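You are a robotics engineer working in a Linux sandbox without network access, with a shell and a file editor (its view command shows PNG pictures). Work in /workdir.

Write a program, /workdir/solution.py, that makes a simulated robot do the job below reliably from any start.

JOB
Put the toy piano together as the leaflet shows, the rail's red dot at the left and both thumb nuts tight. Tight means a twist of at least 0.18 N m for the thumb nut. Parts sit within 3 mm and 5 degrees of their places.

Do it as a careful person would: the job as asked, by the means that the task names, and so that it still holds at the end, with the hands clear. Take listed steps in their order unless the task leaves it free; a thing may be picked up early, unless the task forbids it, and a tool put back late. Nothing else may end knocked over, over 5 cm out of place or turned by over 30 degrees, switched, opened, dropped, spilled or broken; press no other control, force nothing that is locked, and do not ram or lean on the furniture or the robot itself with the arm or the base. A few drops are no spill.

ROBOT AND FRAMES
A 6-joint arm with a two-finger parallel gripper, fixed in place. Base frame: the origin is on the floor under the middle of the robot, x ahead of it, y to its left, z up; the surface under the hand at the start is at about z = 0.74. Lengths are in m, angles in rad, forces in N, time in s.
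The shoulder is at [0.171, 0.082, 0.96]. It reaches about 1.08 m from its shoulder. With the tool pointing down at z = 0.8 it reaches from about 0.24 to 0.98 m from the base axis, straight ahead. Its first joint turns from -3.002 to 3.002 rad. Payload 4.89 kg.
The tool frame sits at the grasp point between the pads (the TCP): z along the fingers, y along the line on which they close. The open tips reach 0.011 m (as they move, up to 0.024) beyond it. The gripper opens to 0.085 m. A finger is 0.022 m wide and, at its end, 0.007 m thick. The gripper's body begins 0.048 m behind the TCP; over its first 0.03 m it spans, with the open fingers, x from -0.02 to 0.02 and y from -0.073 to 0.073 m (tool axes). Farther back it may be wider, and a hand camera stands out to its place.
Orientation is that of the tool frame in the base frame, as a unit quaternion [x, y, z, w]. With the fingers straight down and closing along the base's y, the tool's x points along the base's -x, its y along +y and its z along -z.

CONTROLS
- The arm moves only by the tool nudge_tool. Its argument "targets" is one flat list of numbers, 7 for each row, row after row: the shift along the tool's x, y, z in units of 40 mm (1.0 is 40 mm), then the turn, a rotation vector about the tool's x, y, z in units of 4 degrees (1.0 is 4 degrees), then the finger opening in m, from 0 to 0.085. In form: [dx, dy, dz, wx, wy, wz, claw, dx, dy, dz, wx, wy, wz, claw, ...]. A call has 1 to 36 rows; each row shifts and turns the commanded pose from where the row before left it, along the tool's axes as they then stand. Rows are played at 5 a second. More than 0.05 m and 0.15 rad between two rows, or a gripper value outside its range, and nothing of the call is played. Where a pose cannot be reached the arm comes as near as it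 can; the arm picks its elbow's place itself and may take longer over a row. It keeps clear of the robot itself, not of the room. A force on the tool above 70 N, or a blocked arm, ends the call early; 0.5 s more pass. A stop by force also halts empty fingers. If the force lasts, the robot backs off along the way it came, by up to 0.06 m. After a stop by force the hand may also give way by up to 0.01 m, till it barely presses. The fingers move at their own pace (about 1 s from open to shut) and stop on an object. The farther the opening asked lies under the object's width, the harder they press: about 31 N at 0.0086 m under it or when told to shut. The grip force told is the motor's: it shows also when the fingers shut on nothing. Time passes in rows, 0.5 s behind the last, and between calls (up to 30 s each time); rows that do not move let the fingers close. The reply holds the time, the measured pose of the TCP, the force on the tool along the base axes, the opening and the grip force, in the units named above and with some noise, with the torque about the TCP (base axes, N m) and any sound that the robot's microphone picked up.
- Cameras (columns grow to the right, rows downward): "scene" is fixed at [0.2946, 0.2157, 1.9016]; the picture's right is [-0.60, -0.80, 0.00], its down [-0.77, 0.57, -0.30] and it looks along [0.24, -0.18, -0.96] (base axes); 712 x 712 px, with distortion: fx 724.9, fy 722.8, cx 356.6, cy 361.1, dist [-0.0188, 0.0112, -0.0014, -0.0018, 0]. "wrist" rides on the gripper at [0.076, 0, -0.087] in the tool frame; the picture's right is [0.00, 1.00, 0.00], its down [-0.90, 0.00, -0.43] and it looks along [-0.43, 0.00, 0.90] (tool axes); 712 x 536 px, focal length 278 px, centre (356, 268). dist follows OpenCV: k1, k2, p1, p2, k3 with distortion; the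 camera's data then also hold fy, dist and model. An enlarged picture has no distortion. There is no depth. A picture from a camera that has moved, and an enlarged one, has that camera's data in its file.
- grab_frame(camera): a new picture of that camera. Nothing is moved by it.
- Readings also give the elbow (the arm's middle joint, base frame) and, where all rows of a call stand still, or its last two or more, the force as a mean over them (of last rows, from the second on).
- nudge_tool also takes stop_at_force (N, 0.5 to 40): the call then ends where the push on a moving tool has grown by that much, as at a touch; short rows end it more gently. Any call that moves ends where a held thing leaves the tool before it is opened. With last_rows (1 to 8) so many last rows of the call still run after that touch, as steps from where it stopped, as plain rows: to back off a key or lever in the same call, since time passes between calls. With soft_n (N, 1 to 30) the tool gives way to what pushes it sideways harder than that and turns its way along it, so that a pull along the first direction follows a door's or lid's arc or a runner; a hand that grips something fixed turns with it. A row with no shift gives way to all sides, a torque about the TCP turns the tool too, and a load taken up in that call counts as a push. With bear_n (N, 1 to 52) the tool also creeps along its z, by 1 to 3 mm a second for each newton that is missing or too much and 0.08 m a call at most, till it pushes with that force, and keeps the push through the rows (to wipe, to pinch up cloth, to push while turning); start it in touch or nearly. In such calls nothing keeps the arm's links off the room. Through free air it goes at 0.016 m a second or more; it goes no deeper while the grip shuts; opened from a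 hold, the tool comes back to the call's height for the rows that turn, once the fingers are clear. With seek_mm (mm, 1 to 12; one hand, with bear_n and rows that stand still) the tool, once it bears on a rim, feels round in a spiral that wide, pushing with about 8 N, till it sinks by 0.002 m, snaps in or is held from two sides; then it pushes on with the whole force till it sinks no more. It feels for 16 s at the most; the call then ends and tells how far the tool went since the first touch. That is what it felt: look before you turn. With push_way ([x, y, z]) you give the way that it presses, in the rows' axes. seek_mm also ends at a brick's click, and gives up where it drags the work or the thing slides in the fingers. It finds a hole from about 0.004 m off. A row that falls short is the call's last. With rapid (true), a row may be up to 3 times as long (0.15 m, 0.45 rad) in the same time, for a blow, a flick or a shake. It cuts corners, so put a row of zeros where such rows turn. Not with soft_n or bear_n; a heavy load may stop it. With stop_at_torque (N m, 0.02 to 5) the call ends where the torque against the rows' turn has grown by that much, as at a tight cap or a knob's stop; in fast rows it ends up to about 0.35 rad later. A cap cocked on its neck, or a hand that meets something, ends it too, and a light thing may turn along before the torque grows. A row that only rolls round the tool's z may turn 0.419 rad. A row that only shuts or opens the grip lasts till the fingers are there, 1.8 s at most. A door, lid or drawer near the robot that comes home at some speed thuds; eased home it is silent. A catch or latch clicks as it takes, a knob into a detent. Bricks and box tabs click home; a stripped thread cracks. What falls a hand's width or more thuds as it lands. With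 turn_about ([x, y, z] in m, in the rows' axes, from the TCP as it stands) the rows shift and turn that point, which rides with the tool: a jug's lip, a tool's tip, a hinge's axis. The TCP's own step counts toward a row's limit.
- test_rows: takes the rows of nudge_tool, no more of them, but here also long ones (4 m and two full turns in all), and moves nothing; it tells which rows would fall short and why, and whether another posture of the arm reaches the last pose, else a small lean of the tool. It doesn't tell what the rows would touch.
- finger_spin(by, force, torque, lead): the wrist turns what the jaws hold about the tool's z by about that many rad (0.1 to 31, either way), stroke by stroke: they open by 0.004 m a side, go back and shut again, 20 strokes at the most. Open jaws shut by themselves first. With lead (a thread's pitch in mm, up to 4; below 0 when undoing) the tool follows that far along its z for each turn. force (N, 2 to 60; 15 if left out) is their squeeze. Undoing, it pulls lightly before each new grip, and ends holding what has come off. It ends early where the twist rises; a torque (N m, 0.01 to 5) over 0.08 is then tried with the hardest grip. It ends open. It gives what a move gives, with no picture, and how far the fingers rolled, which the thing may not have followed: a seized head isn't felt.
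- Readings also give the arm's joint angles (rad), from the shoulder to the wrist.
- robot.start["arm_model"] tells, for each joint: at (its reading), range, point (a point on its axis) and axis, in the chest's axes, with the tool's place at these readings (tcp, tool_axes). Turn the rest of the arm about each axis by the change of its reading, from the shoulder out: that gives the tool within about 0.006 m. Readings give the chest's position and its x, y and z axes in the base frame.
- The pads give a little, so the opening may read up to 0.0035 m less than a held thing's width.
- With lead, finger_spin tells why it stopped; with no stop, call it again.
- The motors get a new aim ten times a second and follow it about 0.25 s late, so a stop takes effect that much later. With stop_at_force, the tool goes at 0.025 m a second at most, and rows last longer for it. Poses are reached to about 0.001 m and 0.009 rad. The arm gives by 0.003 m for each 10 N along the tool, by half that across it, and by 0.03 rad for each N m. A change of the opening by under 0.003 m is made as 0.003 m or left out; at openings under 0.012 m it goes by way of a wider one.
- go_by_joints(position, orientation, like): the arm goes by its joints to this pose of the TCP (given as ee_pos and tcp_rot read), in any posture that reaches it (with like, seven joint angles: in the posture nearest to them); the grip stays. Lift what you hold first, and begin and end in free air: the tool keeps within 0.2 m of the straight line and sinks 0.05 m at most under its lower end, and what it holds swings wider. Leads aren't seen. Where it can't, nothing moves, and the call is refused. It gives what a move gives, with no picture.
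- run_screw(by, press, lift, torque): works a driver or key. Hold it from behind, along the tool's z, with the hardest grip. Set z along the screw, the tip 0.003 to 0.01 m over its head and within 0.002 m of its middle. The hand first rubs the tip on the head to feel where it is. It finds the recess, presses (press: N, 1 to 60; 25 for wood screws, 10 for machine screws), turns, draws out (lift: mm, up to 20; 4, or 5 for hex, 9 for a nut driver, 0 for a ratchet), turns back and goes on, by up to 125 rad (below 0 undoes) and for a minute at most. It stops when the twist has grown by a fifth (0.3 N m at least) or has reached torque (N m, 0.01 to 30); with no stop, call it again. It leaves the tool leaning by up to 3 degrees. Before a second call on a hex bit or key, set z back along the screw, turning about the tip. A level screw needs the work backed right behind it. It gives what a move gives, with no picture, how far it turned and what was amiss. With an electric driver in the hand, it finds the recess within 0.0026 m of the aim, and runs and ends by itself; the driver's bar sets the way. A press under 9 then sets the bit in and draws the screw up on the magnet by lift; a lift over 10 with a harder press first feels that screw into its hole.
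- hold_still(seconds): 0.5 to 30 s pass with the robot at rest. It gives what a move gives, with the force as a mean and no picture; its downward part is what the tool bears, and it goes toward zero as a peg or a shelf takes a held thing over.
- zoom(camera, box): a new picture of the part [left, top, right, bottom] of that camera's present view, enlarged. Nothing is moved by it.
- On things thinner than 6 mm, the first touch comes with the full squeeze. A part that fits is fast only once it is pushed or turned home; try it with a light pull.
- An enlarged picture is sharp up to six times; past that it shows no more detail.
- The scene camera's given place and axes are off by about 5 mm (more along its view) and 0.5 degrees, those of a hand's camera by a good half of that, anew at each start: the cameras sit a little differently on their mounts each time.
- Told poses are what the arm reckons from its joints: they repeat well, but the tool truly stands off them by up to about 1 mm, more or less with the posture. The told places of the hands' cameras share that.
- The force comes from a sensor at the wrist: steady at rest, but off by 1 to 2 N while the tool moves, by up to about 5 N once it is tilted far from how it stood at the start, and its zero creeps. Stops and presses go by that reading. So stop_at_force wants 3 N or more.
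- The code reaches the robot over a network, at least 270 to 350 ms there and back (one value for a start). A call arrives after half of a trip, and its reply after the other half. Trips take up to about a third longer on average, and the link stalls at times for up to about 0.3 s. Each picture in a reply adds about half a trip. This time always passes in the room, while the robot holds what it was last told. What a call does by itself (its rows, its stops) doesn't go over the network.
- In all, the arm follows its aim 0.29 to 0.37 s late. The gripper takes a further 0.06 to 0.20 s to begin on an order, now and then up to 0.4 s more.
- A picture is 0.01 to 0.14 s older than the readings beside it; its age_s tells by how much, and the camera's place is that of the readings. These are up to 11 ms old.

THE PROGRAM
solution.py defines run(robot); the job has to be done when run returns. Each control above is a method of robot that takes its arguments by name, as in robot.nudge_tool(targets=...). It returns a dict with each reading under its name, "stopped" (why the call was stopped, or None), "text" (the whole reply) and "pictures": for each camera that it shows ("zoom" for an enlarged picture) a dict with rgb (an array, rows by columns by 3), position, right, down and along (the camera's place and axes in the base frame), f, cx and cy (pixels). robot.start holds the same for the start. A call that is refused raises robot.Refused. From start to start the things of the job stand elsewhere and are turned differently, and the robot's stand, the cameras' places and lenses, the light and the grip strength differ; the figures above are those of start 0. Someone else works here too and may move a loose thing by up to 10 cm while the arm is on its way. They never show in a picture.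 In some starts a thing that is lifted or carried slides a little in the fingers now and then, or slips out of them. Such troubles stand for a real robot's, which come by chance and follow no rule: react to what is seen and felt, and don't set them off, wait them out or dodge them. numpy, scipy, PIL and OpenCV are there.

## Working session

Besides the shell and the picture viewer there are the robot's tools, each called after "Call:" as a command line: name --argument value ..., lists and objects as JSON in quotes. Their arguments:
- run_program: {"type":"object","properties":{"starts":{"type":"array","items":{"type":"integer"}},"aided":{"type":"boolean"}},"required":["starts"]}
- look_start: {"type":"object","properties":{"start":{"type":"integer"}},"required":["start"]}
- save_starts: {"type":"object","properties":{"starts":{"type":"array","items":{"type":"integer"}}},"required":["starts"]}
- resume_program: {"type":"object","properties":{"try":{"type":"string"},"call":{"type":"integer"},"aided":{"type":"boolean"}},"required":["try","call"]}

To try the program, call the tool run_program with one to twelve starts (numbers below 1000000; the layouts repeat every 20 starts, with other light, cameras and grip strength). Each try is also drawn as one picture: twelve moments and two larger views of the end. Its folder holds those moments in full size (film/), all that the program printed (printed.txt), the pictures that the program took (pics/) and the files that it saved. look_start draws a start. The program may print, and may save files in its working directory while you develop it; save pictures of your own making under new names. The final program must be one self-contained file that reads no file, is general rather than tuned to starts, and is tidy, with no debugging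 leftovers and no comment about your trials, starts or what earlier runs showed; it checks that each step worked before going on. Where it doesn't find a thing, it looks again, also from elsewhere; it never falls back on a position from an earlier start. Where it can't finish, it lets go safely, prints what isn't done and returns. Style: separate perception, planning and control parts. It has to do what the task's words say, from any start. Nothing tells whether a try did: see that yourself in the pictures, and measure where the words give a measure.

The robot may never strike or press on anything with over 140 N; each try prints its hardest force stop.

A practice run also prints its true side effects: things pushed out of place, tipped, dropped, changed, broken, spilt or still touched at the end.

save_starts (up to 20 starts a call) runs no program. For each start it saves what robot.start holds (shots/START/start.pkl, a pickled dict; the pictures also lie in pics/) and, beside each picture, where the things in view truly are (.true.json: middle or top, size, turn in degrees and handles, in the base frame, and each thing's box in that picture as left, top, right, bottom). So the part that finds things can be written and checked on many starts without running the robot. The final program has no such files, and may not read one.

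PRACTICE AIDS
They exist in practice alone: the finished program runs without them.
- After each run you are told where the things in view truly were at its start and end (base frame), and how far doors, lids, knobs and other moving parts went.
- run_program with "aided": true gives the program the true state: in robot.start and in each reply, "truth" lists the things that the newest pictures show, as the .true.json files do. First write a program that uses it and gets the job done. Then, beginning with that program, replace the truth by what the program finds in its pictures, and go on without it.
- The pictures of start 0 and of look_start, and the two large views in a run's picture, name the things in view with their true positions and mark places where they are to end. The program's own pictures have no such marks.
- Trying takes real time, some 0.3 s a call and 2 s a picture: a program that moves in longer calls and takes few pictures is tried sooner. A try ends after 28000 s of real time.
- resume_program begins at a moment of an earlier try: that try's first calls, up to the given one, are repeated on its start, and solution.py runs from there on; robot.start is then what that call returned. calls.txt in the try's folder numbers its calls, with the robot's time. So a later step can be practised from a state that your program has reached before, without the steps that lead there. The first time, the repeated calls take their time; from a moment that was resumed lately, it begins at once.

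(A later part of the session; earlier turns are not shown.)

```bash
cd /workdir; cat dev/src/c1_fitting.py dev/src/c2_finding.py
```

```text
# =============================================================================
# Perception: fitting the models' edges to pictures from the hand's camera.
# =============================================================================

class Lens:
    """How the true camera stands off the told one."""

    def __init__(self):
        self.offset = np.eye(4)


class View:
    """One picture, with the camera's pose and the hand that took it."""

    def __init__(self, picture, opening, lens):
        self.rgb, self.lens = picture["rgb"], lens
        axes = nearest_rotation(np.c_[picture["right"], picture["down"], picture["along"]])
        self.told = pose(1000 * np.array(picture["position"]), axes)
        self.focal, self.centre = picture["f"], np.array([picture["cx"], picture["cy"]]) - 0.5
        self.tool = self.told @ inverse(CAMERA_MOUNT)
        self.hand = hand_at(self.tool, opening, with_camera=False)

    @property
    def pose(self):
        return self.told @ self.lens.offset

    @property
    def eye(self):
        return self.pose[:3, 3]

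    def project(self, points):
        local = carry(inverse(self.pose), points)
        return local[..., :2] / np.maximum(local[..., 2:], 1) * self.focal + self.centre

    def pixel_size(self, point):
        return max(10, (point - self.eye) @ self.pose[:3, 2]) / self.focal

    def shows(self, points, obstacles=()):
        """Whether the points lie inside the picture and behind neither the hand nor an obstacle."""
        pixels = self.project(points)
        shown = ((pixels > 3) & (pixels < np.array(self.rgb.shape[1::-1]) - 4)).all(axis=-1)
        for body, margin in [(self.hand, 0.4)] + [(body, 0.3) for body in obstacles]:
            if shown.any():
                shown[shown] = ~body.hides(self.eye, points[shown], margin)
        return shown

    def colours(self, points, blur=0.6):
        """RGB at a 2-d array of points, smoothed over blur pixels."""
        pixels = np.clip(self.project(points), 0, np.array(self.rgb.shape[1::-1]) - 1).astype(np.float32)
        margin = int(3 * blur) + 2
        low = np.maximum(pixels.min(axis=(0, 1)).astype(int) - margin, 0)
        high = pixels.max(axis=(0, 1)).astype(int) + margin
        patch = cv2.GaussianBlur(self.rgb[low[1]:high[1], low[0]:high[0]].astype(np.float32), (0, 0), blur)
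        return cv2.remap(patch, pixels - low.astype(np.float32), None, cv2.INTER_LINEAR)


class Trace:
    """How sharply a picture changes across each visible edge point of a body, within reach on either side."""

    STEPS = 16

    def __init__(self, body, view, others, reach):
        shape, axes = body.shape, body.pose[:3, :3]
        points, along = carry(body.pose, shape.points), shape.along @ axes.T
        normals, sight = shape.normals @ axes.T, unit(points - view.eye)
        across = np.cross(sight, along)
        facing, crease = np.einsum("nij,nj->ni", normals, -sight), (normals[:, 0] * normals[:, 1]).sum(axis=1)
        blunt = (crease > 0.8) & (crease < 0.999) & (facing.min(axis=1) > 0)
        seen = (facing.max(axis=1) > 0.15) & ~blunt & (np.linalg.norm(across, axis=1) > 0.2)
        if seen.any():
            seen[seen] = view.shows(points[seen], others)
        if seen.any():
            seen[seen] = ~body.hides(view.eye, points[seen] + 0.2 * normals[seen].sum(axis=1), 0.05)
        self.view, self.seen = view, seen
        self.points, self.across = points[seen], unit(across[seen])
        self.pixel = view.pixel_size(np.mean(self.points, axis=0) if seen.any() else body.middle)
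        self.stride = max(reach / self.STEPS, self.pixel / 2)
        self.offsets = self.stride * np.arange(-self.STEPS, self.STEPS + 1)
        self.strength, self.weights = np.zeros((seen.sum(), len(self.offsets))), np.ones(seen.sum())
        if seen.any():
            self.measure(along[seen])
            self.weigh()

    def weigh(self):
        """Points on edges that run in a rare direction count for more."""
        flat = unit(self.across @ self.view.pose[:3, :2])
        samples = unit(ring(0, 0, 1, 36)[:18])
        likeness = (flat @ samples.T) ** 16
        crowd = (likeness @ likeness.sum(axis=0)) / likeness.sum(axis=1)
        self.weights = 1 / (crowd + 8)
        self.weights /= self.weights.mean()

    def measure(self, along):
        width = max(self.stride, self.pixel)
        half = round(width / self.stride)
        offsets = self.stride * np.arange(-self.STEPS - 4 * half, self.STEPS + 4 * half + 1)
        line = self.points[:, None] + offsets[:, None] * self.across[:, None]
        lines = np.vstack([line + k * max(0.6, width) * along[:, None] for k in (-1, 0, 1)])
        colours = self.view.colours(lines, 0.6 * width / self.pixel).reshape(3, *line.shape).mean(axis=0)
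        change = np.linalg.norm(colours[:, 2 * half:] - colours[:, :-2 * half], axis=2)
        beside = np.minimum(change[:, 6 * half:], change[:, :-6 * half])
        ridge = np.maximum(0, change[:, 3 * half:-3 * half] - beside)
        contrast = ridge / (colours[:, 4 * half:-4 * half].mean(axis=2) + 60)
        tallest = cv2.dilate(contrast, np.ones((1, 6 * half + 1)))
        self.strength = (contrast / (tallest + 1e-6)) ** 2 * tallest / (tallest + 0.06)

    def leverage(self, frame):
        """How far each point moves across its edge for a step, in the frame's axes."""
        arms = np.radians(np.cross(self.points - frame[:3, 3], self.across))
        return np.hstack([self.across @ frame[:3, :3], arms @ frame[:3, :3]])

    def at(self, moves):
        """The strength that each point (last axis) meets when it is moved."""
        column = np.rint(moves / self.stride).astype(int) + self.STEPS
        inside = (column >= 0) & (column <= 2 * self.STEPS)
        return self.strength[np.arange(len(self.points)), np.clip(column, 0, 2 * self.STEPS)] * inside * self.weights

    def pull(self, moves, width):
        """Where the edges within about width (in strides) draw the moved points, and how firmly."""
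        weights = self.strength * np.exp(-0.5 * ((self.offsets - moves[:, None]) / (width * self.stride)) ** 2)
        total = weights.sum(axis=1)
        firmness = self.weights * weights.max(axis=1, initial=0) ** 2 / (2 * self.stride + 0.3) ** 2
        return weights @ self.offsets / (total + 1e-9), firmness


def best_step(traces, levers, spread, reach):
    """The step that lays the most points on edges, by a random search that closes in."""
    random = np.random.default_rng(0)
    count = max(1, sum(len(lever) for lever in levers))
    information = sum(lever.T @ lever for lever in levers) / count / (reach / 2.5) ** 2 + np.diag(spread ** -2.0)
    mean, covariance = np.zeros(len(spread)), np.linalg.inv(information)
    for size in (1500, 500, 300, 200):
        steps = np.vstack([mean, random.multivariate_normal(mean, covariance, size)])
        score = sum(trace.at(steps @ lever.T).sum(axis=1) for trace, lever in zip(traces, levers)) / count
        best = steps[np.argsort(0.004 * ((steps / spread) ** 2).sum(axis=1) - score)[:12]]
        mean, covariance = best[0], 0.6 * np.cov(best.T) + 0.1 * covariance
    return mean


def settled_step(traces, levers, spread, start, wanted):
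    """The least-squares step near start; what the pictures leave open stays near the step wanted."""
    for width in (3, 2.5, 2, 2, 1.5, 1.5, 1.5):
        matrix, vector = np.diag(spread ** -2.0), wanted / spread ** 2
        for trace, lever in zip(traces, levers):
            goal, firmness = trace.pull(lever @ start, width)
            matrix, vector = matrix + lever.T * firmness @ lever, vector + lever.T * firmness @ goal
        start = np.linalg.solve(matrix, vector)
    return start


def fit(body, views, others, spread, reach, frame=None):
    """The body, moved to where its edges lie in the views.

    spread is how far it may be off along and about the axes of frame; reach is how far to look for edges.
    """
    frame = pose(body.middle) if frame is None else frame
    spread, moved, searching = np.array(spread, float), np.eye(4), True
    while True:
        guess = Body(body.kind, frame @ moved @ inverse(frame) @ body.pose, body.shape)
        traces = [Trace(guess, view, others, reach) for view in views]
        levers = [trace.leverage(frame @ moved) for trace in traces]
        start = best_step(traces, levers, spread, reach) if searching else np.zeros(6)
        moved = moved @ step(settled_step(traces, levers, spread, start, difference(moved, np.eye(4))))
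        if not searching and reach < max(2.0, 8 * min(trace.pixel for trace in traces)):
            return Body(body.kind, frame @ moved @ inverse(frame) @ body.pose, body.shape)
        reach, searching = reach / 2.5, reach > 12 and searching


def support(body, views, others):
    """The mean edge strength along the body's visible edges, and the share of its edge points that were seen."""
    traces = [Trace(body, view, others, 3.0) for view in views]
    middle = Trace.STEPS
    strengths = np.concatenate([trace.weights * trace.strength[:, middle - 1:middle + 2].max(axis=1) for trace in traces])
    return strengths.sum() / (len(strengths) + 5), np.any([trace.seen for trace in traces], axis=0).mean()


def spots_agree(body, views, others):
    """From -1 to 1: how well the body's visible spots show in the views."""
    votes = []
    for view, (poor, rich, normal) in itertools.product(views, body.shape.spots):
        points = carry(body.pose, [poor, rich])
        if body.pose[:3, :3] @ normal @ unit(view.eye - points[0]) > 0.25 and view.shows(points, others).all():
            blue = view.colours(points[None], max(0.4, 0.6 / view.pixel_size(points[0])))[0, :, 2]
            votes.append(np.clip(6 * (blue[1] - blue[0]) / (blue[1] + 20) - 1, -1, 1))
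    return np.mean(votes) if votes else 0.0


def merit(body, views, others):
    """How well the views bear out that the body lies just there: about 0.7 if so, under 0.4 if not."""
    strength, share = support(body, views, others)
    return strength * min(1, share / 0.15) + 0.08 * spots_agree(body, views, others)


def search(body, views, others, spread, frame, tries=10):
    """The best of several fits from scattered guesses: (merit, body). The nearer of two like fits wins."""
    random, spread = np.random.default_rng(0), np.array(spread, float)

    def attempt(start, scale, reach):
        guess = Body(body.kind, frame @ step(start) @ inverse(frame) @ body.pose, body.shape)
        found = fit(guess, views, others, scale * spread, reach, frame @ step(start))
        moved = difference(frame, found.pose @ inverse(body.pose) @ frame)
        value = merit(found, views, others)
        return value - 0.006 * ((moved / spread) ** 2).sum() - 0.03 * (scale > 0.2), value, moved, found

    score = operator.itemgetter(0)
    best = max([attempt(np.zeros(6), 0.2, 3)]
               + [attempt(k / tries * spread * random.normal(size=6), 1, 8) for k in range(tries)], key=score)
    best = max([best] + [attempt(best[2] + 0.3 * spread * random.normal(size=6), 0.5, 5) for _ in range(tries // 2)],
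               key=score)
    return best[1], best[3]


def calibrate(case, views, lens):
    """Fits the case's pose and the lens together, from views with the camera turned different ways."""
    case = fit(case, views, (), (12, 12, 6, 0.1, 0.1, 4), 30)
    spread = np.array([10, 10, 10, 0.05, 0.05, 3, 4, 4, 6, 0.6, 0.6, 0.6])
    for reach in (24, 18, 14, 10, 7, 5, 3, 3):
        frame = pose(case.middle)
        traces = [Trace(case, view, (), reach) for view in views]
        levers = [np.hstack([trace.leverage(frame), -trace.leverage(trace.view.pose)]) for trace in traces]
        upright = np.r_[0, 0, 0, np.degrees(np.cross(case.pose[:3, 2], Z))]
        change = settled_step(traces, levers, spread, np.zeros(12), np.r_[upright, difference(lens.offset, np.eye(4))])
        case = Body("case", frame @ step(change[:6]) @ inverse(frame) @ case.pose)
        lens.offset = lens.offset @ step(change[6:])
    return case


# =============================================================================
# Perception: finding the case, the mat and the loose parts.
# =============================================================================

class Chart:
    """A level grid of cells in some frame, on which pictures are laid as if seen from straight above."""

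    def __init__(self, frame, xs, ys, cell):
        self.frame, self.cell = frame, cell
        x, y = np.meshgrid(np.arange(*xs, cell), np.arange(*ys, cell))
        self.grid = np.dstack([x, y, np.zeros_like(x)]).astype(float)
        self.points = carry(frame, self.grid)

    def paint(self, views, height, obstacles=()):
        """The colours at that height over the grid, mostly from the steepest views, and where they are known."""
        points = self.points + np.multiply.outer(height, Z)
        sparse = points[::3, ::3]
        total, weights = np.zeros(points.shape), np.zeros(points.shape[:2])
        for view in views:
            shown = view.shows(sparse.reshape(-1, 3), obstacles).reshape(sparse.shape[:2])
            steep = unit(view.eye - sparse)[..., 2].clip(0) ** 10
            weight = cv2.resize(cv2.erode(steep * shown, np.ones((3, 3))), weights.shape[::-1])
            blur = max(0.5, 0.5 * self.cell / view.pixel_size(sparse[shown].mean(axis=0))) if shown.any() else 1
            total += weight[..., None] * view.colours(points, blur)
            weights += weight
        return (total / (weights[..., None] + 1e-12)).astype(np.float32), weights > 1e-5

    def bars(self, feature, known, length, width, count):
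        """The count best places for a bar in which feature stands out on all sides: (contrast, pose)."""
        size = int(np.hypot(*feature.shape))
        long, wide, rim = (2 * round(mm / self.cell / 2) + 1 for mm in (length - 4, width - 3, 3))
        along, aside = (round((mm / 2 + 5) / self.cell) for mm in (length, width))
        filled = np.where(known, feature, np.median(feature[known])).astype(np.float32)
        best, headings = np.zeros(feature.shape, np.float32), np.zeros(feature.shape)
        for angle in np.arange(0, 180, np.clip(450 / length, 2, 6) if length > width else 45):
            matrix = cv2.getRotationMatrix2D((feature.shape[1] / 2, feature.shape[0] / 2), angle, 1)
            matrix[:, 2] += (size - feature.shape[1]) / 2, (size - feature.shape[0]) / 2
            turned = cv2.warpAffine(filled, matrix, (size, size), borderMode=cv2.BORDER_REPLICATE)
            flank, end = cv2.blur(turned, (long, rim)), cv2.blur(turned, (rim, wide))
            around = np.array([np.roll(flank, aside, 0), np.roll(flank, -aside, 0),
                               np.roll(end, along, 1), np.roll(end, -along, 1)])
            contrast = cv2.blur(turned, (long, wide)) - (around.max(axis=0) + around.mean(axis=0)) / 2
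            contrast = cv2.warpAffine(contrast, matrix, feature.shape[::-1], flags=cv2.WARP_INVERSE_MAP) * known
            headings[contrast > best] = angle
            best = np.maximum(best, contrast)
        found = []
        while len(found) < count and best.max() > 0:
            cell = np.unravel_index(best.argmax(), best.shape)
            place = pose(self.grid[cell]) @ turn(Z, headings[cell])
            found.append((best[cell], self.frame @ place))
            best[(np.abs(carry(inverse(place), self.grid))[..., :2] < (0.7 * length, width / 2 + 8)).all(axis=2)] = 0
        return found


def tones(colours):
    """The logarithms of red, green and blue."""
    return np.moveaxis(np.log(colours + 12), -1, 0)


def find_case(views):
    """The case, found by its green bed between red walls, or None."""
    chart = Chart(shift(z=TABLE_HEIGHT + MAT_THICKNESS), (-200, 1100), (-1000, 900), 3.0)
    colours, known = chart.paint(views, 25)
    red, green, blue = tones(colours)
    bed = np.clip(green - red, -0.6, 0.4)
    guesses = [Body("case", place @ turn(Z, angle) @ shift(y=35))
               for _, place in chart.bars(bed, known, 191, 123, 2) for angle in (0, 180)]
    fitted = [fit(guess, views, (), (12, 12, 3, 0.05, 0.05, 4), 24) for guess in guesses]
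    best = max(fitted, key=lambda case: merit(case, views, ()), default=None)
    return best if best and merit(best, views, ()) > 0.5 else None


def find_mat(views, case):
    """The grey-green mat that the case stands on."""
    chart = Chart(case.pose, (-640, 640), (-320, 280), 4.0)
    colours, known = chart.paint(views, 0, [case])
    red, green, blue = tones(colours)
    coolness = np.where(known, np.clip((green + blue) / 2 - red, -0.3, 0), -0.3 * ~stands_over(case, chart.points))
    size = (SHAPES["mat"].high - SHAPES["mat"].low)[:2] / chart.cell
    middle = chart.points.reshape(-1, 3)[cv2.blur(coolness, tuple(size.astype(int))).argmax()]
    return fit(Body("mat", pose(middle, case.pose[:3, :3])), views, [case], (10, 10, 0.3, 0.02, 0.02, 2), 24)


SURE, LIKELY = 0.7, 0.5
WHITE_KEYS = ("right-notched key", "twin-notched key", "left-notched key", "plain key")
KEY_LIES = [turn(Z, 90) @ turn(Y, roll) for roll in (0, 90, -90)]


class Family:
    """Parts that look alike from afar: how many there are, the bars that they show as, and the ways they can lie."""

    def __init__(self, kinds, count, bars, lies):
        self.kinds, self.count, self.bars, self.lies = kinds, count, bars, lies


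def mottle(red, green, blue):
    return np.minimum(1, 3 * sum(np.hypot(*np.gradient(hue)) for hue in (red - blue, green - blue, red - green)))


def darkness(red, green, blue):
    return np.clip(np.median(green) - green, 0, 1.2)


def warmth(red, green, blue):
    return np.clip(red - green, -0.05, 0.08) + np.clip(red - blue, -0.1, 0.3) / 3


FAMILIES = [
    Family(("rail",), 1, [(12, 240, 27, mottle), (12, 238, 24, lambda red, green, blue: red + blue)],
           [shift(x=x) @ turn(X, roll) for x in range(-36, 37, 12) for roll in (0, 90)]),
    Family(WHITE_KEYS, 8, [(16, 120, 19, lambda red, green, blue: blue)], KEY_LIES),
    Family(("sharp key",), 5, [(14, 75, 13, darkness), (12, 76, 21, darkness), (6, 72, 28, darkness)], KEY_LIES),
    Family(("thumb nut",), 2, [(12, 23, 23, lambda red, green, blue: red - 2 * blue)],
           [np.eye(4), turn(Z, 15)] + [turn(Z, way) @ turn(X, tilt) for tilt in (30, 60, 90) for way in range(0, 180, 30)]),
    Family(("music rest",), 1, [(12, 122, 21, warmth), (40, 118, 36, warmth), (73, 90, 6, lambda red, green, blue: red),
                                (4, 110, 72, lambda red, green, blue: red)], [np.eye(4), turn(X, 90)]),
]


def family_of(kind):
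    return next(family for family in FAMILIES if kind in family.kinds)


def laid_down(body, mat):
    """The body, raised or lowered and tilted till it rests on the mat, on the table or across the mat's edge."""
    poses = [pose(body.middle) @ step((0, 0, 0, *tilt, 0)) @ pose(-body.middle) @ body.pose
             for angle in np.arange(-12, 12.1, 1.5) for tilt in angle * long_axis(body)[[1, 0]][None] * (1, -1)]
    lifts = []
    for where in poses:
        points = carry(inverse(mat.pose) @ where, body.shape.points)
        over = ((points > mat.shape.low) & (points < mat.shape.high))[:, :2].all(axis=1)
        lifts.append((np.where(over, 0, -MAT_THICKNESS) - points[:, 2]).max())
    best = np.argmin(lifts)
    return Body(body.kind, shift(z=lifts[best]) @ poses[best], body.shape)


def long_axis(body):
    """The level direction in which the body is longest."""
    return np.r_[np.linalg.svd((body.corners - body.middle)[:, :2])[2][0], 0]


def lying_frame(body):
    """Level axes at the body's middle, x along its length."""
    return pose(body.middle) @ turn(Z, heading(long_axis(body)))


def best_views(point, views, others, count):
    """The views that show the point largest."""
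    shown = [view for view in views if view.shows(point[None], others)[0]]
    return sorted(shown, key=lambda view: view.pixel_size(point) / unit(view.eye - point)[2] ** 1.5)[:count]


def with_stand(body):
    """The stand that an upright music rest is in, as a list."""
    upright = body.kind == "music rest" and body.pose[2, 2] > 0.9
    return [Body("stand", body.pose)] if upright else []


def variants(body):
    """Every part of the body's family, each way round, that would fill the same box."""
    flips = [np.eye(4), turn(X, 180), turn(Y, 180), turn(Z, 180)]
    centred = body.pose @ pose(body.shape.middle)
    return [Body(kind, centred @ flip @ pose(-SHAPES[kind].middle))
            for kind in family_of(body.kind).kinds for flip in flips]


def worth(body, views, others):
    """The merit of a loose part: less where it lies oddly, or where it isn't as dark as a sharp key is."""
    value = merit(body, views, [*others, *with_stand(body)]) + 0.04 * (body.pose[2, 2] > 0.9)
    if body.kind == "sharp key":
        inside = carry(body.pose, [[(0, y, 9) for y in range(-55, 10, 5)]])
        shades = [np.median(view.colours(inside)[..., 1]) / np.percentile(view.rgb[..., 1], 75) for view in views]
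        value -= 0.6 * max(0, min(shades) - 0.2)
    return value


def best_guess(guesses, views, others, spread, reach):
    """The guess that the views bear out best once it is fitted: (worth, body)."""
    def fitted(guess, scale):
        body = fit(guess, views, [*others, *with_stand(guess)], scale * np.array(spread), scale * reach, lying_frame(guess))
        return worth(body, views, others), body

    score = operator.itemgetter(0)
    best = max((fitted(guess, 1) for guess in guesses), key=score)
    if best[0] < 0.4:
        return best
    return max([best] + [fitted(rival, 0.6) for rival in variants(best[1])], key=score)


def identify(family, place, views, mat, others):
    """What lies at a bar's place, and how: (worth, body)."""
    guesses = [laid_down(Body(kind, place @ turn(Z, angle) @ lie @ pose(-SHAPES[kind].middle)), mat)
               for kind, lie, angle in itertools.product(family.kinds, family.lies, (0, 180))]
    return best_guess(guesses, views, others, (5, 4, 0.7, 1.5, 1, 4), 10)


def recheck(body, views, others):
    """The part as closer views show it, or None if it isn't there."""
    value, found = best_guess(variants(body), views, others, (2, 2, 0.3, 0.5, 0.2, 2), 7)
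    found.worth = value
    return found if value > LIKELY else None


def find_parts(family, count, chart, views, mat, others):
    """Up to count parts of a family within the chart, apart from the other things, the surest first."""
    bars = []
    for height, length, width, feature in family.bars:
        colours, known = chart.paint(views, height, [body for body in others if body.kind == "case"])
        for body in others:
            near = np.linalg.norm(chart.points - body.middle, axis=2) < body.shape.radius + 80
            known[near] &= ~stands_over(body, chart.points[near])
        if known.any():
            bars += enumerate(chart.bars(feature(*tones(colours)), known, length, width, count + 7))
    found = []
    for _, (_, place) in sorted(bars, key=operator.itemgetter(0)):
        sure = [body for value, body in found if value > SURE]
        near = best_views(place[:3, 3] + 10 * Z, views, others, 3)
        if near and len(sure) < count and not any(stands_over(body, place[:3, 3]) for body in sure):
            found.append(identify(family, place, near, mat, others + sure))
    kept = []
    for value, body in sorted(found, key=operator.itemgetter(0), reverse=True):
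        if value > LIKELY and not any(overlap(body, other) for other in others + kept):
            body.worth = value
            kept.append(body)
    return kept[:count]


def stands_over(body, points):
    """Whether the points lie within the body's box, as seen from above."""
    local = carry(inverse(body.pose), points * (1, 1, 0) + body.middle * Z)
    return ((local > body.shape.low - 1) & (local < body.shape.high + 1)).all(axis=-1)


def overlap(one, other):
    """Whether two bodies can't both be there."""
    cores = carry(one.pose, [solid.corners.mean(axis=0) for solid in one.shape.solids])
    return other.distance(cores).min() < -1 or clearance(one, [other], 1) < -3
```

```bash
cd /workdir; cat dev/src/d1_routes.py dev/src/d2_grips.py
```

```text
# =============================================================================
# Planning: reach, clearance, routes and grips.
# =============================================================================

class Kinematics:
    """The arm's joint model, as the robot tells it."""

    MARGIN = np.array([0.1, 0.1, 0.0, 0.25, 0.1, 0.1, 0.02])

    def __init__(self, start):
        model, chest = start["arm_model"], np.array(start["chest position"])
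        self.rest = np.array(model["at"])
        self.points = 1000 * (np.array(model["point"]) + chest)
        self.axes = np.array(model["axis"], float)
        self.tool = pose(1000 * (model["tcp"] + chest), nearest_rotation(np.array(model["tool_axes"]).T))
        self.lowest, self.highest = np.array(model["range"]).T + [self.MARGIN, -self.MARGIN]

    def forward(self, joints):
        """The tool's pose and every joint's point and axis."""
        turns = Rotation.from_rotvec(self.axes * (joints - self.rest)[:, None]).as_matrix()
        chain, points, axes = np.eye(4), [], []
        for point, axis, rotation in zip(self.points, self.axes, turns):
            points.append(carry(chain, point))
            axes.append(chain[:3, :3] @ axis)
            chain = chain @ pose(point - rotation @ point, rotation)
        return chain @ self.tool, np.array(points), np.array(axes)

    def bearing(self, position):
        return heading(position - self.points[0])

    def solve(self, tool, near=None):
        """Joint angles for a tool pose, or None. With near, the wrist's roll stays on that side of its stops."""
        joints = self.rest.copy() if near is None else near.copy()
        if near is None:
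            swing = wrapped(self.bearing(tool[:3, 3]) - self.bearing(self.tool[:3, 3]))
            roll = heading(tool[:3, 1]) - heading(self.tool[:3, 1])
            joints[[0, 6]] += np.radians([swing, wrapped(swing - roll)])
        for _ in range(25):
            reached, points, axes = self.forward(joints)
            twist = Rotation.from_matrix(tool[:3, :3] @ reached[:3, :3].T).as_rotvec()
            error = np.r_[(tool[:3, 3] - reached[:3, 3]) / 400, twist]
            if np.abs(error).max() < 1e-3:
                if near is None:
                    joints[6] = np.radians(wrapped(np.degrees(joints[6])))
                return joints if ((joints >= self.lowest) & (joints <= self.highest)).all() else None
            jacobian = np.hstack([np.cross(axes, reached[:3, 3] - points) / 400, axes]).T
            change = jacobian.T @ np.linalg.solve(jacobian @ jacobian.T + 1e-3 * np.eye(6), error)
            joints += change / max(1, np.abs(change).max() / 0.5)
        return None

    def wrist(self, joints):
        """Points along the wrist's links."""
        points = self.forward(joints)[1]
        over_tool = points[6] + 100 * unit(points[6] - self.forward(joints)[0][:3, 3])
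        chain = [points[4] + 150 * unit(points[3] - points[4]), points[4], points[5], over_tool]
        return np.vstack([np.linspace(a, b, 4) for a, b in zip(chain, chain[1:])])


def gap(a, b, enough):
    """The distance between two bodies, negative where they overlap; at most enough."""
    least = enough
    for one, other in ((a, b), (b, a)):
        points = carry(inverse(other.pose) @ one.pose, one.shape.points)
        points = points[((points > other.shape.low - least) & (points < other.shape.high + least)).all(axis=1)]
        if len(points):
            least = min(least, other.shape.distance(points).min())
    return least


def clearance(body, obstacles, enough):
    least = enough
    for obstacle in obstacles:
        if np.linalg.norm(body.middle - obstacle.middle) < body.shape.radius + obstacle.shape.radius + enough:
            least = min(least, gap(body, obstacle, enough))
    return least


def between(start, end, count):
    """Poses on the straight way from start, which is left out, to end."""
    twist = difference(start, end)[3:]
    return [pose(start[:3, 3] + t * (end[:3, 3] - start[:3, 3]), (start @ step(np.r_[0, 0, 0, t * twist]))[:3, :3])
            for t in np.arange(1, count + 1) / count]


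def raised(tool, height):
    return shift(z=height) @ tool


def hanging(position, facing, lean=0.0):
    """The tool pointing down, its camera looking toward the heading facing; lean swings the fingers that way."""
    return pose(position) @ turn(Z, facing) @ turn(Y, 180 - lean)


class Router:
    """Finds the lowest way up, across and down that the joints allow and that keeps clear of things."""

    ROOM = 10.0
    WRIST_RADIUS = 62.0

    def __init__(self, kinematics):
        self.kinematics = kinematics

    def room(self, tool, opening, obstacles, load=None, enough=ROOM):
        """Clearance of the hand and of its load: a body whose pose is in the tool's axes."""
        least = clearance(hand_at(tool, opening), obstacles, enough)
        if load is not None:
            least = min(least, clearance(Body(load.kind, tool @ load.pose, load.shape), obstacles, enough))
        return least

    def wrist_clear(self, joints, obstacles):
        points = self.kinematics.wrist(joints)
        return all(obstacle.distance(points).min() > self.WRIST_RADIUS for obstacle in obstacles)

    def reaches(self, tool, obstacles):
        joints = self.kinematics.solve(tool)
        return joints is not None and self.wrist_clear(joints, obstacles)

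    def across(self, start, end, roll):
        """Poses from start to end, the wrist rolling evenly by about roll degrees."""
        bearing = self.kinematics.bearing
        swing = wrapped(bearing(end[:3, 3]) - bearing(start[:3, 3]))
        unturned = pose(end[:3, 3], (turn(Z, roll - swing) @ end)[:3, :3])
        size = difference(start, unturned)
        count = int(max(np.linalg.norm(size[:3]) / 15, np.linalg.norm(size[3:]) / 5, abs(swing - roll) / 5)) + 1
        poses = []
        for k, tool in enumerate(between(start, unturned, count), 1):
            yaw = wrapped(bearing(tool[:3, 3]) - bearing(start[:3, 3])) - roll * k / count
            poses.append(pose(tool[:3, 3], (turn(Z, yaw) @ tool)[:3, :3]))
        return poses

    def route(self, start, joints, end, opening, obstacles, load=None):
        """Legs (lists of poses) from start to end, or None."""
        goal = self.kinematics.solve(end)
        if goal is None:
            return None
        roll = np.degrees(goal[6] - joints[6])
        low = min(start[2, 3], end[2, 3])
        for level in low + np.array([0, 15, 30, 45, 65, 90, 120, 160, 210, 270]):
            top_start, top_end = (raised(tool, max(0, level - tool[2, 3])) for tool in (start, end))
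            crossing = self.across(top_start, top_end, roll)
            if any(self.room(tool, opening, obstacles, load) < self.ROOM for tool in crossing[:-1]):
                continue
            legs = [between(start, top_start, 8), crossing, between(top_end, end, 8)]
            if self.followable(legs, joints, obstacles):
                return legs
        return None

    def followable(self, legs, joints, obstacles):
        joints = np.clip(joints, self.kinematics.lowest, self.kinematics.highest)
        for tool in itertools.chain(legs[0][-1:], legs[1][1::2], legs[2][-1:]):
            joints = self.kinematics.solve(tool, joints)
            if joints is None or not self.wrist_clear(joints, obstacles):
                return False
        return True


AIM_ROW = 165
CLEAR_VIEW = (136, 0, 576, 331)


def aimed(point, distance, facing, lean):
    """The tool pose from which the point shows in the middle of the picture's part that the fingers leave clear."""
    tool = hanging((0, 0, 0), facing, lean)
    sight = (tool @ CAMERA_MOUNT)[:3, :3] @ unit(np.array([0, AIM_ROW - CAMERA_CENTRE[1], CAMERA_FOCAL]))
    return pose(point - distance * sight - carry(tool, CAMERA_MOUNT[:3, 3])) @ tool


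def framing(tool, points):
    """The region to enlarge so that the points fill the picture."""
    local = carry(inverse(tool @ CAMERA_MOUNT), points)
    pixels = local[:, :2] / np.maximum(local[:, 2:], 1) * CAMERA_FOCAL + CAMERA_CENTRE
    whole = 2 * CAMERA_CENTRE
    low, high = np.clip([pixels.min(axis=0) - 18, pixels.max(axis=0) + 18], 0, whole)
    size = whole * max(*((high - low) / whole), 1 / 6)
    corner = np.clip((low + high - size) / 2, 0, whole - size)
    return np.r_[corner, corner + size]


class Bench:
    """What is known of the things on the table."""

    def __init__(self, case):
        self.case, self.mat, self.stand = case, None, None
        self.loose, self.seated = [], []

    def seat(self, kind, place):
        return Body(kind, self.case.pose @ place)

    def solids(self, without=()):
        """The things that can hide one another."""
        parts = [self.seat(*seated) for seated in self.seated] + [body for body in self.loose if body not in without]
        return [self.case, *parts] + [self.stand] * bool(self.stand)

    def obstacles(self, without=()):
        """All that the hand has to keep clear of. The leaflet leans back from behind the mat and the parts."""
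        ground = (self.mat or self.case).pose
        corners = carry(inverse(ground), np.vstack([body.corners for body in self.solids()]))
        foot = max(SHAPES["mat"].high[1], corners[corners[:, 0] > 0, 1].max()) + 5
        fixed = [Body("pins", self.case.pose), Body("table", ground), Body("leaflet", ground @ shift(y=foot))]
        return self.solids(without) + fixed + [self.mat] * bool(self.mat)


class Grip:
    """The tool's pose in a part's axes while it holds the part, and the part's width between the pads."""

    def __init__(self, tip, closing, approach, width):
        self.width = width
        self.tool = pose(tip - approach * tip_reach(width), np.c_[np.cross(closing, approach), closing, approach])


def fitting_grips(kind):
    """The grips in which a part can go to its seat, the handiest first."""
    def from_above(tips, closing, width, leans=(0,)):
        return [Grip(np.array(tip) + 8 * abs(np.sin(np.radians(lean))) * Z, side * closing,
                     carry(turn(closing, lean), -Z), width) for lean in leans for tip in tips for side in (-1, 1)]

    if kind in WHITE_KEYS:
        return from_above([(0, -77, 6.5), (0, -77, 10.8), (0, -92, 10.8)], X, 22.2, (0, 12, -12))
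    if kind == "sharp key":
        return from_above([(0, -30, 13), (0, -30, 20), (0, -48, 20)], X, 10.8, (0, 12, -12))
    if kind == "rail":
        return [Grip(np.array([side * 104, 0, 8.5]), side * Y, carry(turn(Y, side * lean), -Z), 25.8)
                for lean in (38, 48) for side in (1, -1)]
    if kind == "thumb nut":
        return from_above([(0, 0, 5.5)], X, 25.2)[:1]
    return from_above([(0, 0, 58)], Y, 6.0, (0, 12, -12))


def pinches(kind):
    """Boxes within a part whose two faces across an axis the pads can bear on: (axis, low corner, high corner)."""
    if kind in WHITE_KEYS:
        return [(0, (-11.1, -108, 0), (11.1, -66, 16.8)), (2, (-11, -108, 0), (11, -66, 16.8)),
                (2, (-5.5, -66, 0), (5.5, 0, 16.8))]
    if kind == "sharp key":
        return [(0, (-5.4, -63, 0), (5.4, -15, 27.8)), (1, (-5.4, -63.4, 0), (5.4, 11.9, 16.8))]
    if kind == "rail":
        return [(1, (-118, -12.9, 0), (118, 12.9, 13.8))]
    if kind == "thumb nut":
        return [(0, (-12.6, -3.5, 4.5), (12.6, 3.5, 15.5))]
    return [(1, (-55, -3, 20), (55, 3, 70))]


def stances(kind):
    """The part's axes that may point up when it is set down, the most useful first."""
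    return [Z] + {"sharp key": [X, -X], "thumb nut": [Y, -Y]}.get(kind, [Y] * (kind in WHITE_KEYS))


def alike(body):
    """The body in each pose in which it is just the same."""
    angles = range(0, 360, 30) if body.kind == "thumb nut" else [0]
    return [Body(body.kind, body.pose @ turn(Z, angle)) for angle in angles]


def turning_grips(kind, ups):
    """Grips that keep the pads off the ground whichever of the part's directions in ups points up, the best first."""
    shape, ranked = SHAPES[kind], []
    for axis, low, high in pinches(kind):
        closing, low, high = np.eye(3)[axis], np.array(low), np.array(high)
        if np.abs(ups @ closing).max() > 0.35:
            continue

        def spread_over(margin, spacing):
            counts = np.minimum(30, (high - low + 2 * margin) / spacing).astype(int) + 1
            lines = [np.linspace(a - margin, b + margin, count) for a, b, count in zip(low, high, counts)]
            lines[axis] = [(low[axis] + high[axis]) / 2]
            return box(*lines)

        face, width = spread_over(0, 1.0), (high - low)[axis]
        area = np.prod(high - low) / width
        for angle in range(0, 360, 9):
            approach = carry(turn(closing, angle), np.roll(closing, 1))
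            steepness, aside = (ups @ -approach).min(), np.cross(closing, approach)
            if steepness < 0.57:
                continue
            tips = spread_over(6, 0.7)
            dip = 11 * np.abs(ups @ aside) + (width / 2 + 7) * np.abs(ups @ closing)
            tips = tips[(tips @ ups.T - dip > (shape.corners @ ups.T).min(axis=0) + 2).all(axis=1)]
            behind, beside = ((tips @ way)[:, None] - face @ way for way in (approach, aside))
            covered = (behind > 0) & (behind < 30) & (np.abs(beside) < 11)
            share = covered.mean(axis=1)
            off_middle = np.linalg.norm(covered @ face / np.maximum(covered.sum(axis=1), 1)[:, None] - shape.middle, axis=1)
            off_pad = np.abs((beside * covered).sum(axis=1)) / np.maximum(covered.sum(axis=1), 1)
            score = np.minimum(share * area, 160) / 160 + steepness - off_middle / 150 - off_pad / 100
            score[share * area < min(30, area / 2)] = -np.inf
            sections = np.floor((tips - shape.middle)[:, (high - low).argmax()] / 18 + 0.5)
            for section in np.unique(sections[np.isfinite(score)]):
                best = np.where(sections == section, score, -np.inf).argmax()
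                ranked += [(score[best], Grip(tips[best], side * closing, approach, width)) for side in (1, -1)]
    return [grip for _, grip in sorted(ranked, key=operator.itemgetter(0), reverse=True)]


class Plan:
    """How to take a part, and where to put it down if it can't go straight to its seat."""

    def __init__(self, body, grip, tool, opening):
        self.body, self.grip, self.tool, self.opening, self.spot = body, grip, tool, opening, None


class Planner:
    """Chooses grips and places that are within reach and leave the hand room."""

    STAND_OFF, GREATEST_DROP = 55.0, 13.5

    def __init__(self, router, bench):
        self.router, self.bench = router, bench

    def approach(self, body, grip, obstacles, roll=0):
        """The widest way for the hand to come to the grip or leave it, leaning sideways by roll, or None."""
        tips = shift(z=tip_reach(grip.width) - 3)
        tool = body.pose @ grip.tool @ tips @ turn(X, roll) @ inverse(tips)
        way = [tool @ shift(z=-back) for back in (0, 10, 25, self.STAND_OFF)]
        if tool[2, 2] > -0.5 or self.router.room(tool, grip.width, obstacles, enough=1.5) < 1.2:
            return None
        if not all(self.router.reaches(place, obstacles) for place in way[::3]):
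            return None
        for margin in (9, 6, 4):
            opening = min(FULL_OPENING, grip.width + 2 * margin)
            if all(self.router.room(place, opening, [body, *obstacles], enough=2) >= 2 for place in way):
                return Plan(body, grip, tool, opening)
        return None

    def release_height(self, seat, load, width):
        """How far over its seat a held part has to be let go for the opening fingers to stay clear of the piano."""
        obstacles = self.bench.obstacles()
        for height in np.arange(0, 14, 0.5):
            tool = raised(seat.pose @ inverse(load), height)
            if min(self.router.room(tool, opening, obstacles, enough=1) for opening in (width, width + 5)) > 0.7:
                return height
        return np.inf

    def can_seat(self, seat, load, width):
        tool, obstacles = seat.pose @ inverse(load), self.bench.obstacles()
        return (all(self.router.reaches(raised(tool, height), obstacles) for height in (0, 45))
                and self.release_height(seat, load, width) <= self.GREATEST_DROP)

    def straight_to(self, seat, part, obstacles, rolls):
        """A plan that takes the part to its seat in one grip, or None."""
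        for grip, roll in itertools.product(fitting_grips(part.kind), rolls):
            bodies = [body for body in alike(part) if abs((body.pose @ grip.tool)[2, 1]) < 0.3]
            plan = first(self.approach(body, grip, obstacles, roll) for body in self.handiest(bodies, grip))
            if plan and self.can_seat(seat, inverse(grip.tool), grip.width):
                return plan
        return None

    def handiest(self, bodies, grip):
        """The poses in the order of how plainly the camera sees the part, and how little the wrist has to turn."""
        def awkwardness(body):
            tool = body.pose @ grip.tool
            eye, outward = carry(tool @ shift(z=-self.STAND_OFF), CAMERA_MOUNT[:3, 3]), unit(tool[:3, 3] * (1, 1, 0))
            hidden = np.any([other.hides(eye, carry(body.pose, body.shape.points[::8]), 0)
                             for other in self.bench.solids() if other.kind != body.kind], axis=0).mean()
            return 8 * hidden + 4 * abs(tool[2, 1]) + tool[:3, 0] @ outward / 4

        return sorted(bodies, key=awkwardness)

    def by_way_of_table(self, seat, part, obstacles, rolls):
        """A plan that sets the part down in the open, upright or nearer to upright, or None."""
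        for up in stances(part.kind):
            for body in sorted(alike(part), key=lambda body: abs(body.pose[2, 0]))[:6]:
                if up[2] == 0 and body.pose[2, :3] @ up > 0.7:
                    continue
                for grip, roll in itertools.product(turning_grips(body.kind, np.array([body.pose[2, :3], up])), rolls):
                    plan = self.approach(body, grip, obstacles, roll)
                    if plan:
                        plan.spot = self.free_spot(seat, body, grip, up, obstacles)
                        if plan.spot:
                            return plan
        return None

    def free_spot(self, seat, body, grip, up, obstacles):
        """The part standing on the bare table before the mat, where that grip can leave it, or None."""
        mat = self.bench.mat
        level = pose(axes=Rotation.align_vectors([Z], [body.pose[:3, :3] @ up])[0].as_matrix() @ body.pose[:3, :3])
        places = carry(mat.pose, box(range(-330, 331, 55), (-190, -240), [-MAT_THICKNESS]))
        standing = [thing for thing in obstacles if thing.kind != "table"]
        middle = (body.middle + 2 * self.bench.case.middle) / 3
        for place in sorted(places, key=lambda place: np.linalg.norm(place - middle)):
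            for angle in (0, 45, -45, 90, -90, 135, -135, 180):
                spot = Body(body.kind, pose(place) @ turn(Z, angle) @ level @ pose(-body.shape.middle))
                spot.pose = raised(spot.pose, place[2] - spot.corners[:, 2].min())
                if clearance(spot, standing, 30) >= 30 and self.approach(spot, grip, obstacles):
                    if seat is None or up[2] == 0 or self.straight_to(seat, spot, obstacles, [0]):
                        return spot
        return None

    def next_move(self, seat):
        """The loose part to take next for a seat and the plan for it, or None."""
        parts = sorted((part for part in self.bench.loose if part.kind == seat.kind),
                       key=lambda part: np.linalg.norm(part.middle - seat.middle) - 400 * min(part.worth, SURE))
        for rolls, way, part in itertools.product(([0], [9, -9]), (self.straight_to, self.by_way_of_table), parts):
            plan = way(seat, part, self.bench.obstacles(without=[part]), rolls)
            if plan:
                return part, plan
        for part in parts:
            beside = [other for other in self.bench.loose if other is not part and other.kind != "music rest"]
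            for other in sorted(beside, key=lambda other: gap(part, other, 60)):
                plan = gap(part, other, 60) < 45 and self.by_way_of_table(
                    None, other, self.bench.obstacles(without=[other]), [0, 9, -9])
                if plan:
                    return other, plan
        return None
```

```bash
cd /workdir; cat dev/devtools.py dev/x1.py dev/x2.py dev/lib.py dev/build.sh dev/resume.sh dev/mont.py; ls runs; ls /tmp/*.py /tmp/*.sh
```

```text
import pickle, os
np.set_printoptions(suppress=True, precision=1, linewidth=200)
def _fmt(a):
    if isinstance(a, np.ndarray): return '[' + ' '.join(f'{v:.1f}' if abs(a).max() > .5 else f'{v:.2f}' for v in a.ravel()) + ']'
    if isinstance(a, (float, np.floating)): return f'{a:.2f}'
    if isinstance(a, (tuple, list)): return ' '.join(map(_fmt, a))
    return str(a)
CALLS = [0]
def note(*a):
    with open('notes.txt', 'a') as f: f.write(f'{CALLS[0]} ' + _fmt(a) + '\n')
class Counting:
    def __init__(s, robot): s._r = robot; s.start = robot.start; s.Refused = robot.Refused
    def __getattr__(s, n):
        f = getattr(s._r, n)
        def g(**k):
            CALLS[0] += 1
            r = f(**k)
            if r.get('stopped'): note('   STOP', r['stopped'])
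            s.last = r
            if 'ee_pos' in r:
                t = np.array(k.get('targets', [0] * 7)).reshape(-1, 7)
                with open('trace.txt', 'a') as o: o.write(f'{CALLS[0]} {n} ' + _fmt((len(t), t[:, :3].sum(0) * 40, t[:, 3:6].sum(0) * 4, t[-1, 6] * 1000, '->', np.array(r['ee_pos']) * 1000, r['grip_width'] * 1000, np.array(r['force']), np.array(r['torque']), r['stopped'])) + str({a: b for a, b in k.items() if a != 'targets'}) + '\n')
                with open('texts.txt', 'a') as o: o.write(f'{CALLS[0]} ' + r['text'] + '\n')
            return r
        return g
def dump(c, name):
    b = c.bench; P = lambda x: x and (x.kind, x.pose, x.worth)
    pickle.dump(dict(calls=CALLS[0], kin=c.router.kinematics.__dict__, lens=c.arm.lens.offset, offset=c.arm.offset, claw=c.arm.claw, case=P(b.case), mat=P(b.mat), stand=P(b.stand), loose=[P(x) for x in b.loose], seated=b.seated, load=P(c.load), width=c.width,
       arm={k: getattr(c.arm, k) for k in ('tool', 'reading', 'joints', 'opening', 'force', 'torque', 'stopped')}), open(f'state_{name}.pkl', 'wb'))
    note('STATE', name)
def restore(robot, d):
    def B(t):
        if t is None: return None
        b = Body(t[0], t[1]); b.worth = t[2]; return b
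    c = Carrier.__new__(Carrier); k = Kinematics.__new__(Kinematics); k.__dict__.update(d['kin']); c.router = Router(k)
    a = c.arm = Arm.__new__(Arm); a.robot = robot; a.lens = Lens(); a.lens.offset = d['lens']; a.offset = d['offset']; a.claw = d['claw']; a.__dict__.update(d['arm'])
    b = c.bench = Bench(B(d['case'])); b.mat = B(d['mat']); b.stand = B(d['stand']); b.loose = [B(x) for x in d['loose']]; b.seated = d['seated']; c.load = B(d['load']); c.width = d['width']; CALLS[0] = d['calls']
    return c

def resumed(robot):
    return restore(robot, pickle.load(open(open('/workdir/dev/resume.txt').read().strip(), 'rb')))

def run(robot):
    robot = Counting(robot)
    if 'arm_model' in robot.start and robot.start['time'] == 0:
        c = Carrier(robot); s = Scout(c); s.find_piano(); s.survey(); dump(c, 'survey')
    else: c = resumed(robot); s = Scout(c)
    f = Fitter(c)
    for k, (kind, place) in list(enumerate(STEPS[:13]))[len(c.bench.seated):]:
        note('==', k, kind)
        for _ in range(3):
          try:
            f.fetch(c.bench.seat(kind, place))
            if k < 8: f.lower_into(place, np.array([(0, 0, 0), (0, -89, 0)]), 19, 13.5)
            else: f.lower_into(place, np.array([(0, 0, 0), (0, -51, 0)]), 19, 11.5)
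            break
          except Setback as e:
            note('SETBACK', e)
            if c.load and c.arm.opening > c.width - 4: raise
            p = c.held.middle if c.load else c.arm.tool[:3, 3]; c.load = c.width = None; s.inspect(p, 110)
        else: raise Setback
        f.offset_from(c.bench.seat(kind, place)); c.bench.seated.append((kind, place)); dump(c, k)

def run(robot):
    robot = Counting(robot)
    c = Carrier(robot); s = Scout(c); s.find_piano(); s.survey(); dump(c, 'survey'); f = Fitter(c); arm = c.arm; bench = c.bench
    def over(height):
        return raised(bench.case.pose @ place @ inverse(c.load.pose), height)
    for k in (13, 14):
      kind, place = STEPS[k]
      for _ in range(3):
        try:
            f.fetch(c.bench.seat(kind, raised(place, 12 * (k == 14))))
            if k == 13:
                f.lower_into(place, np.array([(-107, 0, 0), (107, 0, 0)]), 29, 18); f.offset_from(c.bench.seat(kind, place)); c.bench.seated.append((kind, place))
            else:
                c.go(over(26)); f.measure(True); arm.feel(over(15), 5, 3); arm.settle(over(15), 0.4, carry(c.load.pose, [(0, 0, 0)]), 10)
                free = arm.feel(over(2), 5, 1)
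                note('low', free, difference(bench.case.pose @ place, c.held.pose), arm.force); dump(c, 'nutlow')
            break
        except Setback as e:
            note('SETBACK', e)
            if c.load and c.arm.opening > c.width - 4: raise
            p = c.held.middle if c.load else c.arm.tool[:3, 3]; c.load = c.width = None; s.inspect(p, 110)
    # manual strokes
    T = arm.tool
    arm.play([T @ turn(Z, 15)]); note('roll', arm.force, arm.torque)
    for n in range(8):
        arm.grip(31); arm.play([T @ turn(Z, 0), T @ turn(Z, -15)]); arm.grip(16); note('shut', arm.opening, arm.force, arm.torque)
        arm.play([T @ turn(Z, 0), T @ turn(Z, 15)], stop_at_torque=0.2); note('roll', arm.opening, arm.force, arm.torque, difference(T, arm.tool))
    arm.grip(31); arm.play([T @ turn(Z, 0), T @ turn(Z, -10)])
    r = robot.finger_spin(by=0.4, lead=1.0); arm.read(r); note(r['text'].split('\n')[-1], difference(T, arm.tool))
    arm.move(arm.tool @ shift(z=-45), 0.4); f.offset_from(c.bench.seat(kind, raised(place, 5)))
import glob,json,sys,time,pickle,os
from PIL import Image
exec(compile(''.join(open(f).read() for f in sorted(glob.glob('/workdir/dev/src/[a-f]*.py'))),'lib','exec'))
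np.set_printoptions(suppress=True,precision=2,linewidth=170)
def loadpic(path):
    d=json.load(open(path[:-4]+'.json')); d['rgb']=np.array(Image.open(path).convert('RGB')); return d
def truth(k):
    out={}
    for f in glob.glob(f'/workdir/shots/{k%20}/pics/*.true.json'):
        for t in json.load(open(f))['things']: out[tuple(t['centre'])]=t
    return list(out.values())
def true_case(k):
    t=[t for t in truth(k) if 'case' in t['name']][0]
    return Body('case',shift(t['centre'][0]*1000,t['centre'][1]*1000,t['foot_top_z'][0]*1000)@turn(Z,t['yaw']))
def overlay(view,bodies,others=(),scale=1,crop=None):
    im=cv2.resize(view.rgb,None,fx=scale,fy=scale,interpolation=cv2.INTER_CUBIC)
    for b in bodies:
        t=Trace(b,view,[o for o in others if o is not b],3.0)
        s=t.strength[:,15:18].max(1) if len(t.points) else []
        for u,q in zip(view.project(t.points),s):
            cv2.circle(im,tuple((((u+.5)*scale-.5)*16).astype(int)),14,(0,255,255) if q>.3 else (255,0,255),-1,cv2.LINE_AA,4)
    return im
def sheet(ims,cols,path):
    h=max(i.shape[0] for i in ims);w=max(i.shape[1] for i in ims)
    m=np.zeros((h*((len(ims)+cols-1)//cols),w*cols,3),np.uint8)
    for k,i in enumerate(ims):
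        if i.ndim==2: i=np.dstack([i]*3)
        m[k//cols*h:k//cols*h+i.shape[0],k%cols*w:k%cols*w+i.shape[1]]=i
    Image.fromarray(m).save(path)
def survey_data(k):
    d=[d for d in sorted(glob.glob(f'/workdir/runs/*_start{k}')) if os.path.exists(d+'/cal.pkl') or os.path.exists(d+'/state_survey.pkl')][-1]; lens=Lens()
    if os.path.exists(d+'/cal.pkl'): C,lens.offset,_=pickle.load(open(d+'/cal.pkl','rb'))
    else: s=pickle.load(open(d+'/state_survey.pkl','rb')); C,lens.offset=s['case'][1],s['lens']
    return Body('case',C),[View(loadpic(f),85.1,lens) for f in sorted(glob.glob(d+'/pics/*zoom.png'))[:17]]
#!/bin/bash
# build.sh [extra files...] : concatenates sources into solution.py
cd /workdir/dev
cat src/[a-f]*.py "$@" > ../solution.py
python3 -c "import ast;ast.parse(open('/workdir/solution.py').read())"
#!/bin/bash
# resume.sh TRY STATE
f=/workdir/runs/$1/state_$2.pkl; echo $f > /workdir/dev/resume.txt; python3 -c "import pickle;print('$1 call',pickle.load(open('$f','rb'))['calls'])"
import sys
from PIL import Image, ImageDraw
import glob,os
# usage: mont.py out cols [rot] [scale=..] files...
a=sys.argv[1:]
out=a.pop(0); cols=int(a.pop(0)); rot=False; sc=1.0
if a[0]=='rot': rot=True; a.pop(0)
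if a[0].startswith('s='): sc=float(a.pop(0)[2:])
ims=[]
for f in a:
    im=Image.open(f).convert('RGB')
    if rot: im=im.rotate(180)
    if sc!=1: im=im.resize((int(im.width*sc),int(im.height*sc)),Image.LANCZOS)
    ImageDraw.Draw(im).text((3,3),os.path.basename(f)[:-4],fill=(255,0,255)); ims.append(im)
w=max(i.width for i in ims);h=max(i.height for i in ims)
m=Image.new('RGB',(w*cols,h*((len(ims)+cols-1)//cols)))
for k,i in enumerate(ims): m.paste(i,((k%cols)*w,(k//cols)*h))
m.save(out)
002_start0
003_start0
004_start0
005_start0
006_start0
007_start100
007_start101
007_start102
007_start103
007_start104
007_start105
007_start106
007_start107
007_start108
007_start109
008_start127
009_start102
009_start109
009_start125
009_start128
009_start132
009_start135
009_start136
010_start0
011_start0
012_start0
013_start0
014_start0
015_start0
016_start0
017_start0
/tmp/bench_fit.py
/tmp/mount.py
/tmp/r7.sh
/tmp/t.py
/tmp/t1.py
/tmp/t10.py
/tmp/t11.py
/tmp/t12.py
/tmp/t2.py
/tmp/t3.py
/tmp/t4.py
/tmp/t5.py
/tmp/t6.py
/tmp/t7.py
/tmp/t8.py
/tmp/t9.py
```

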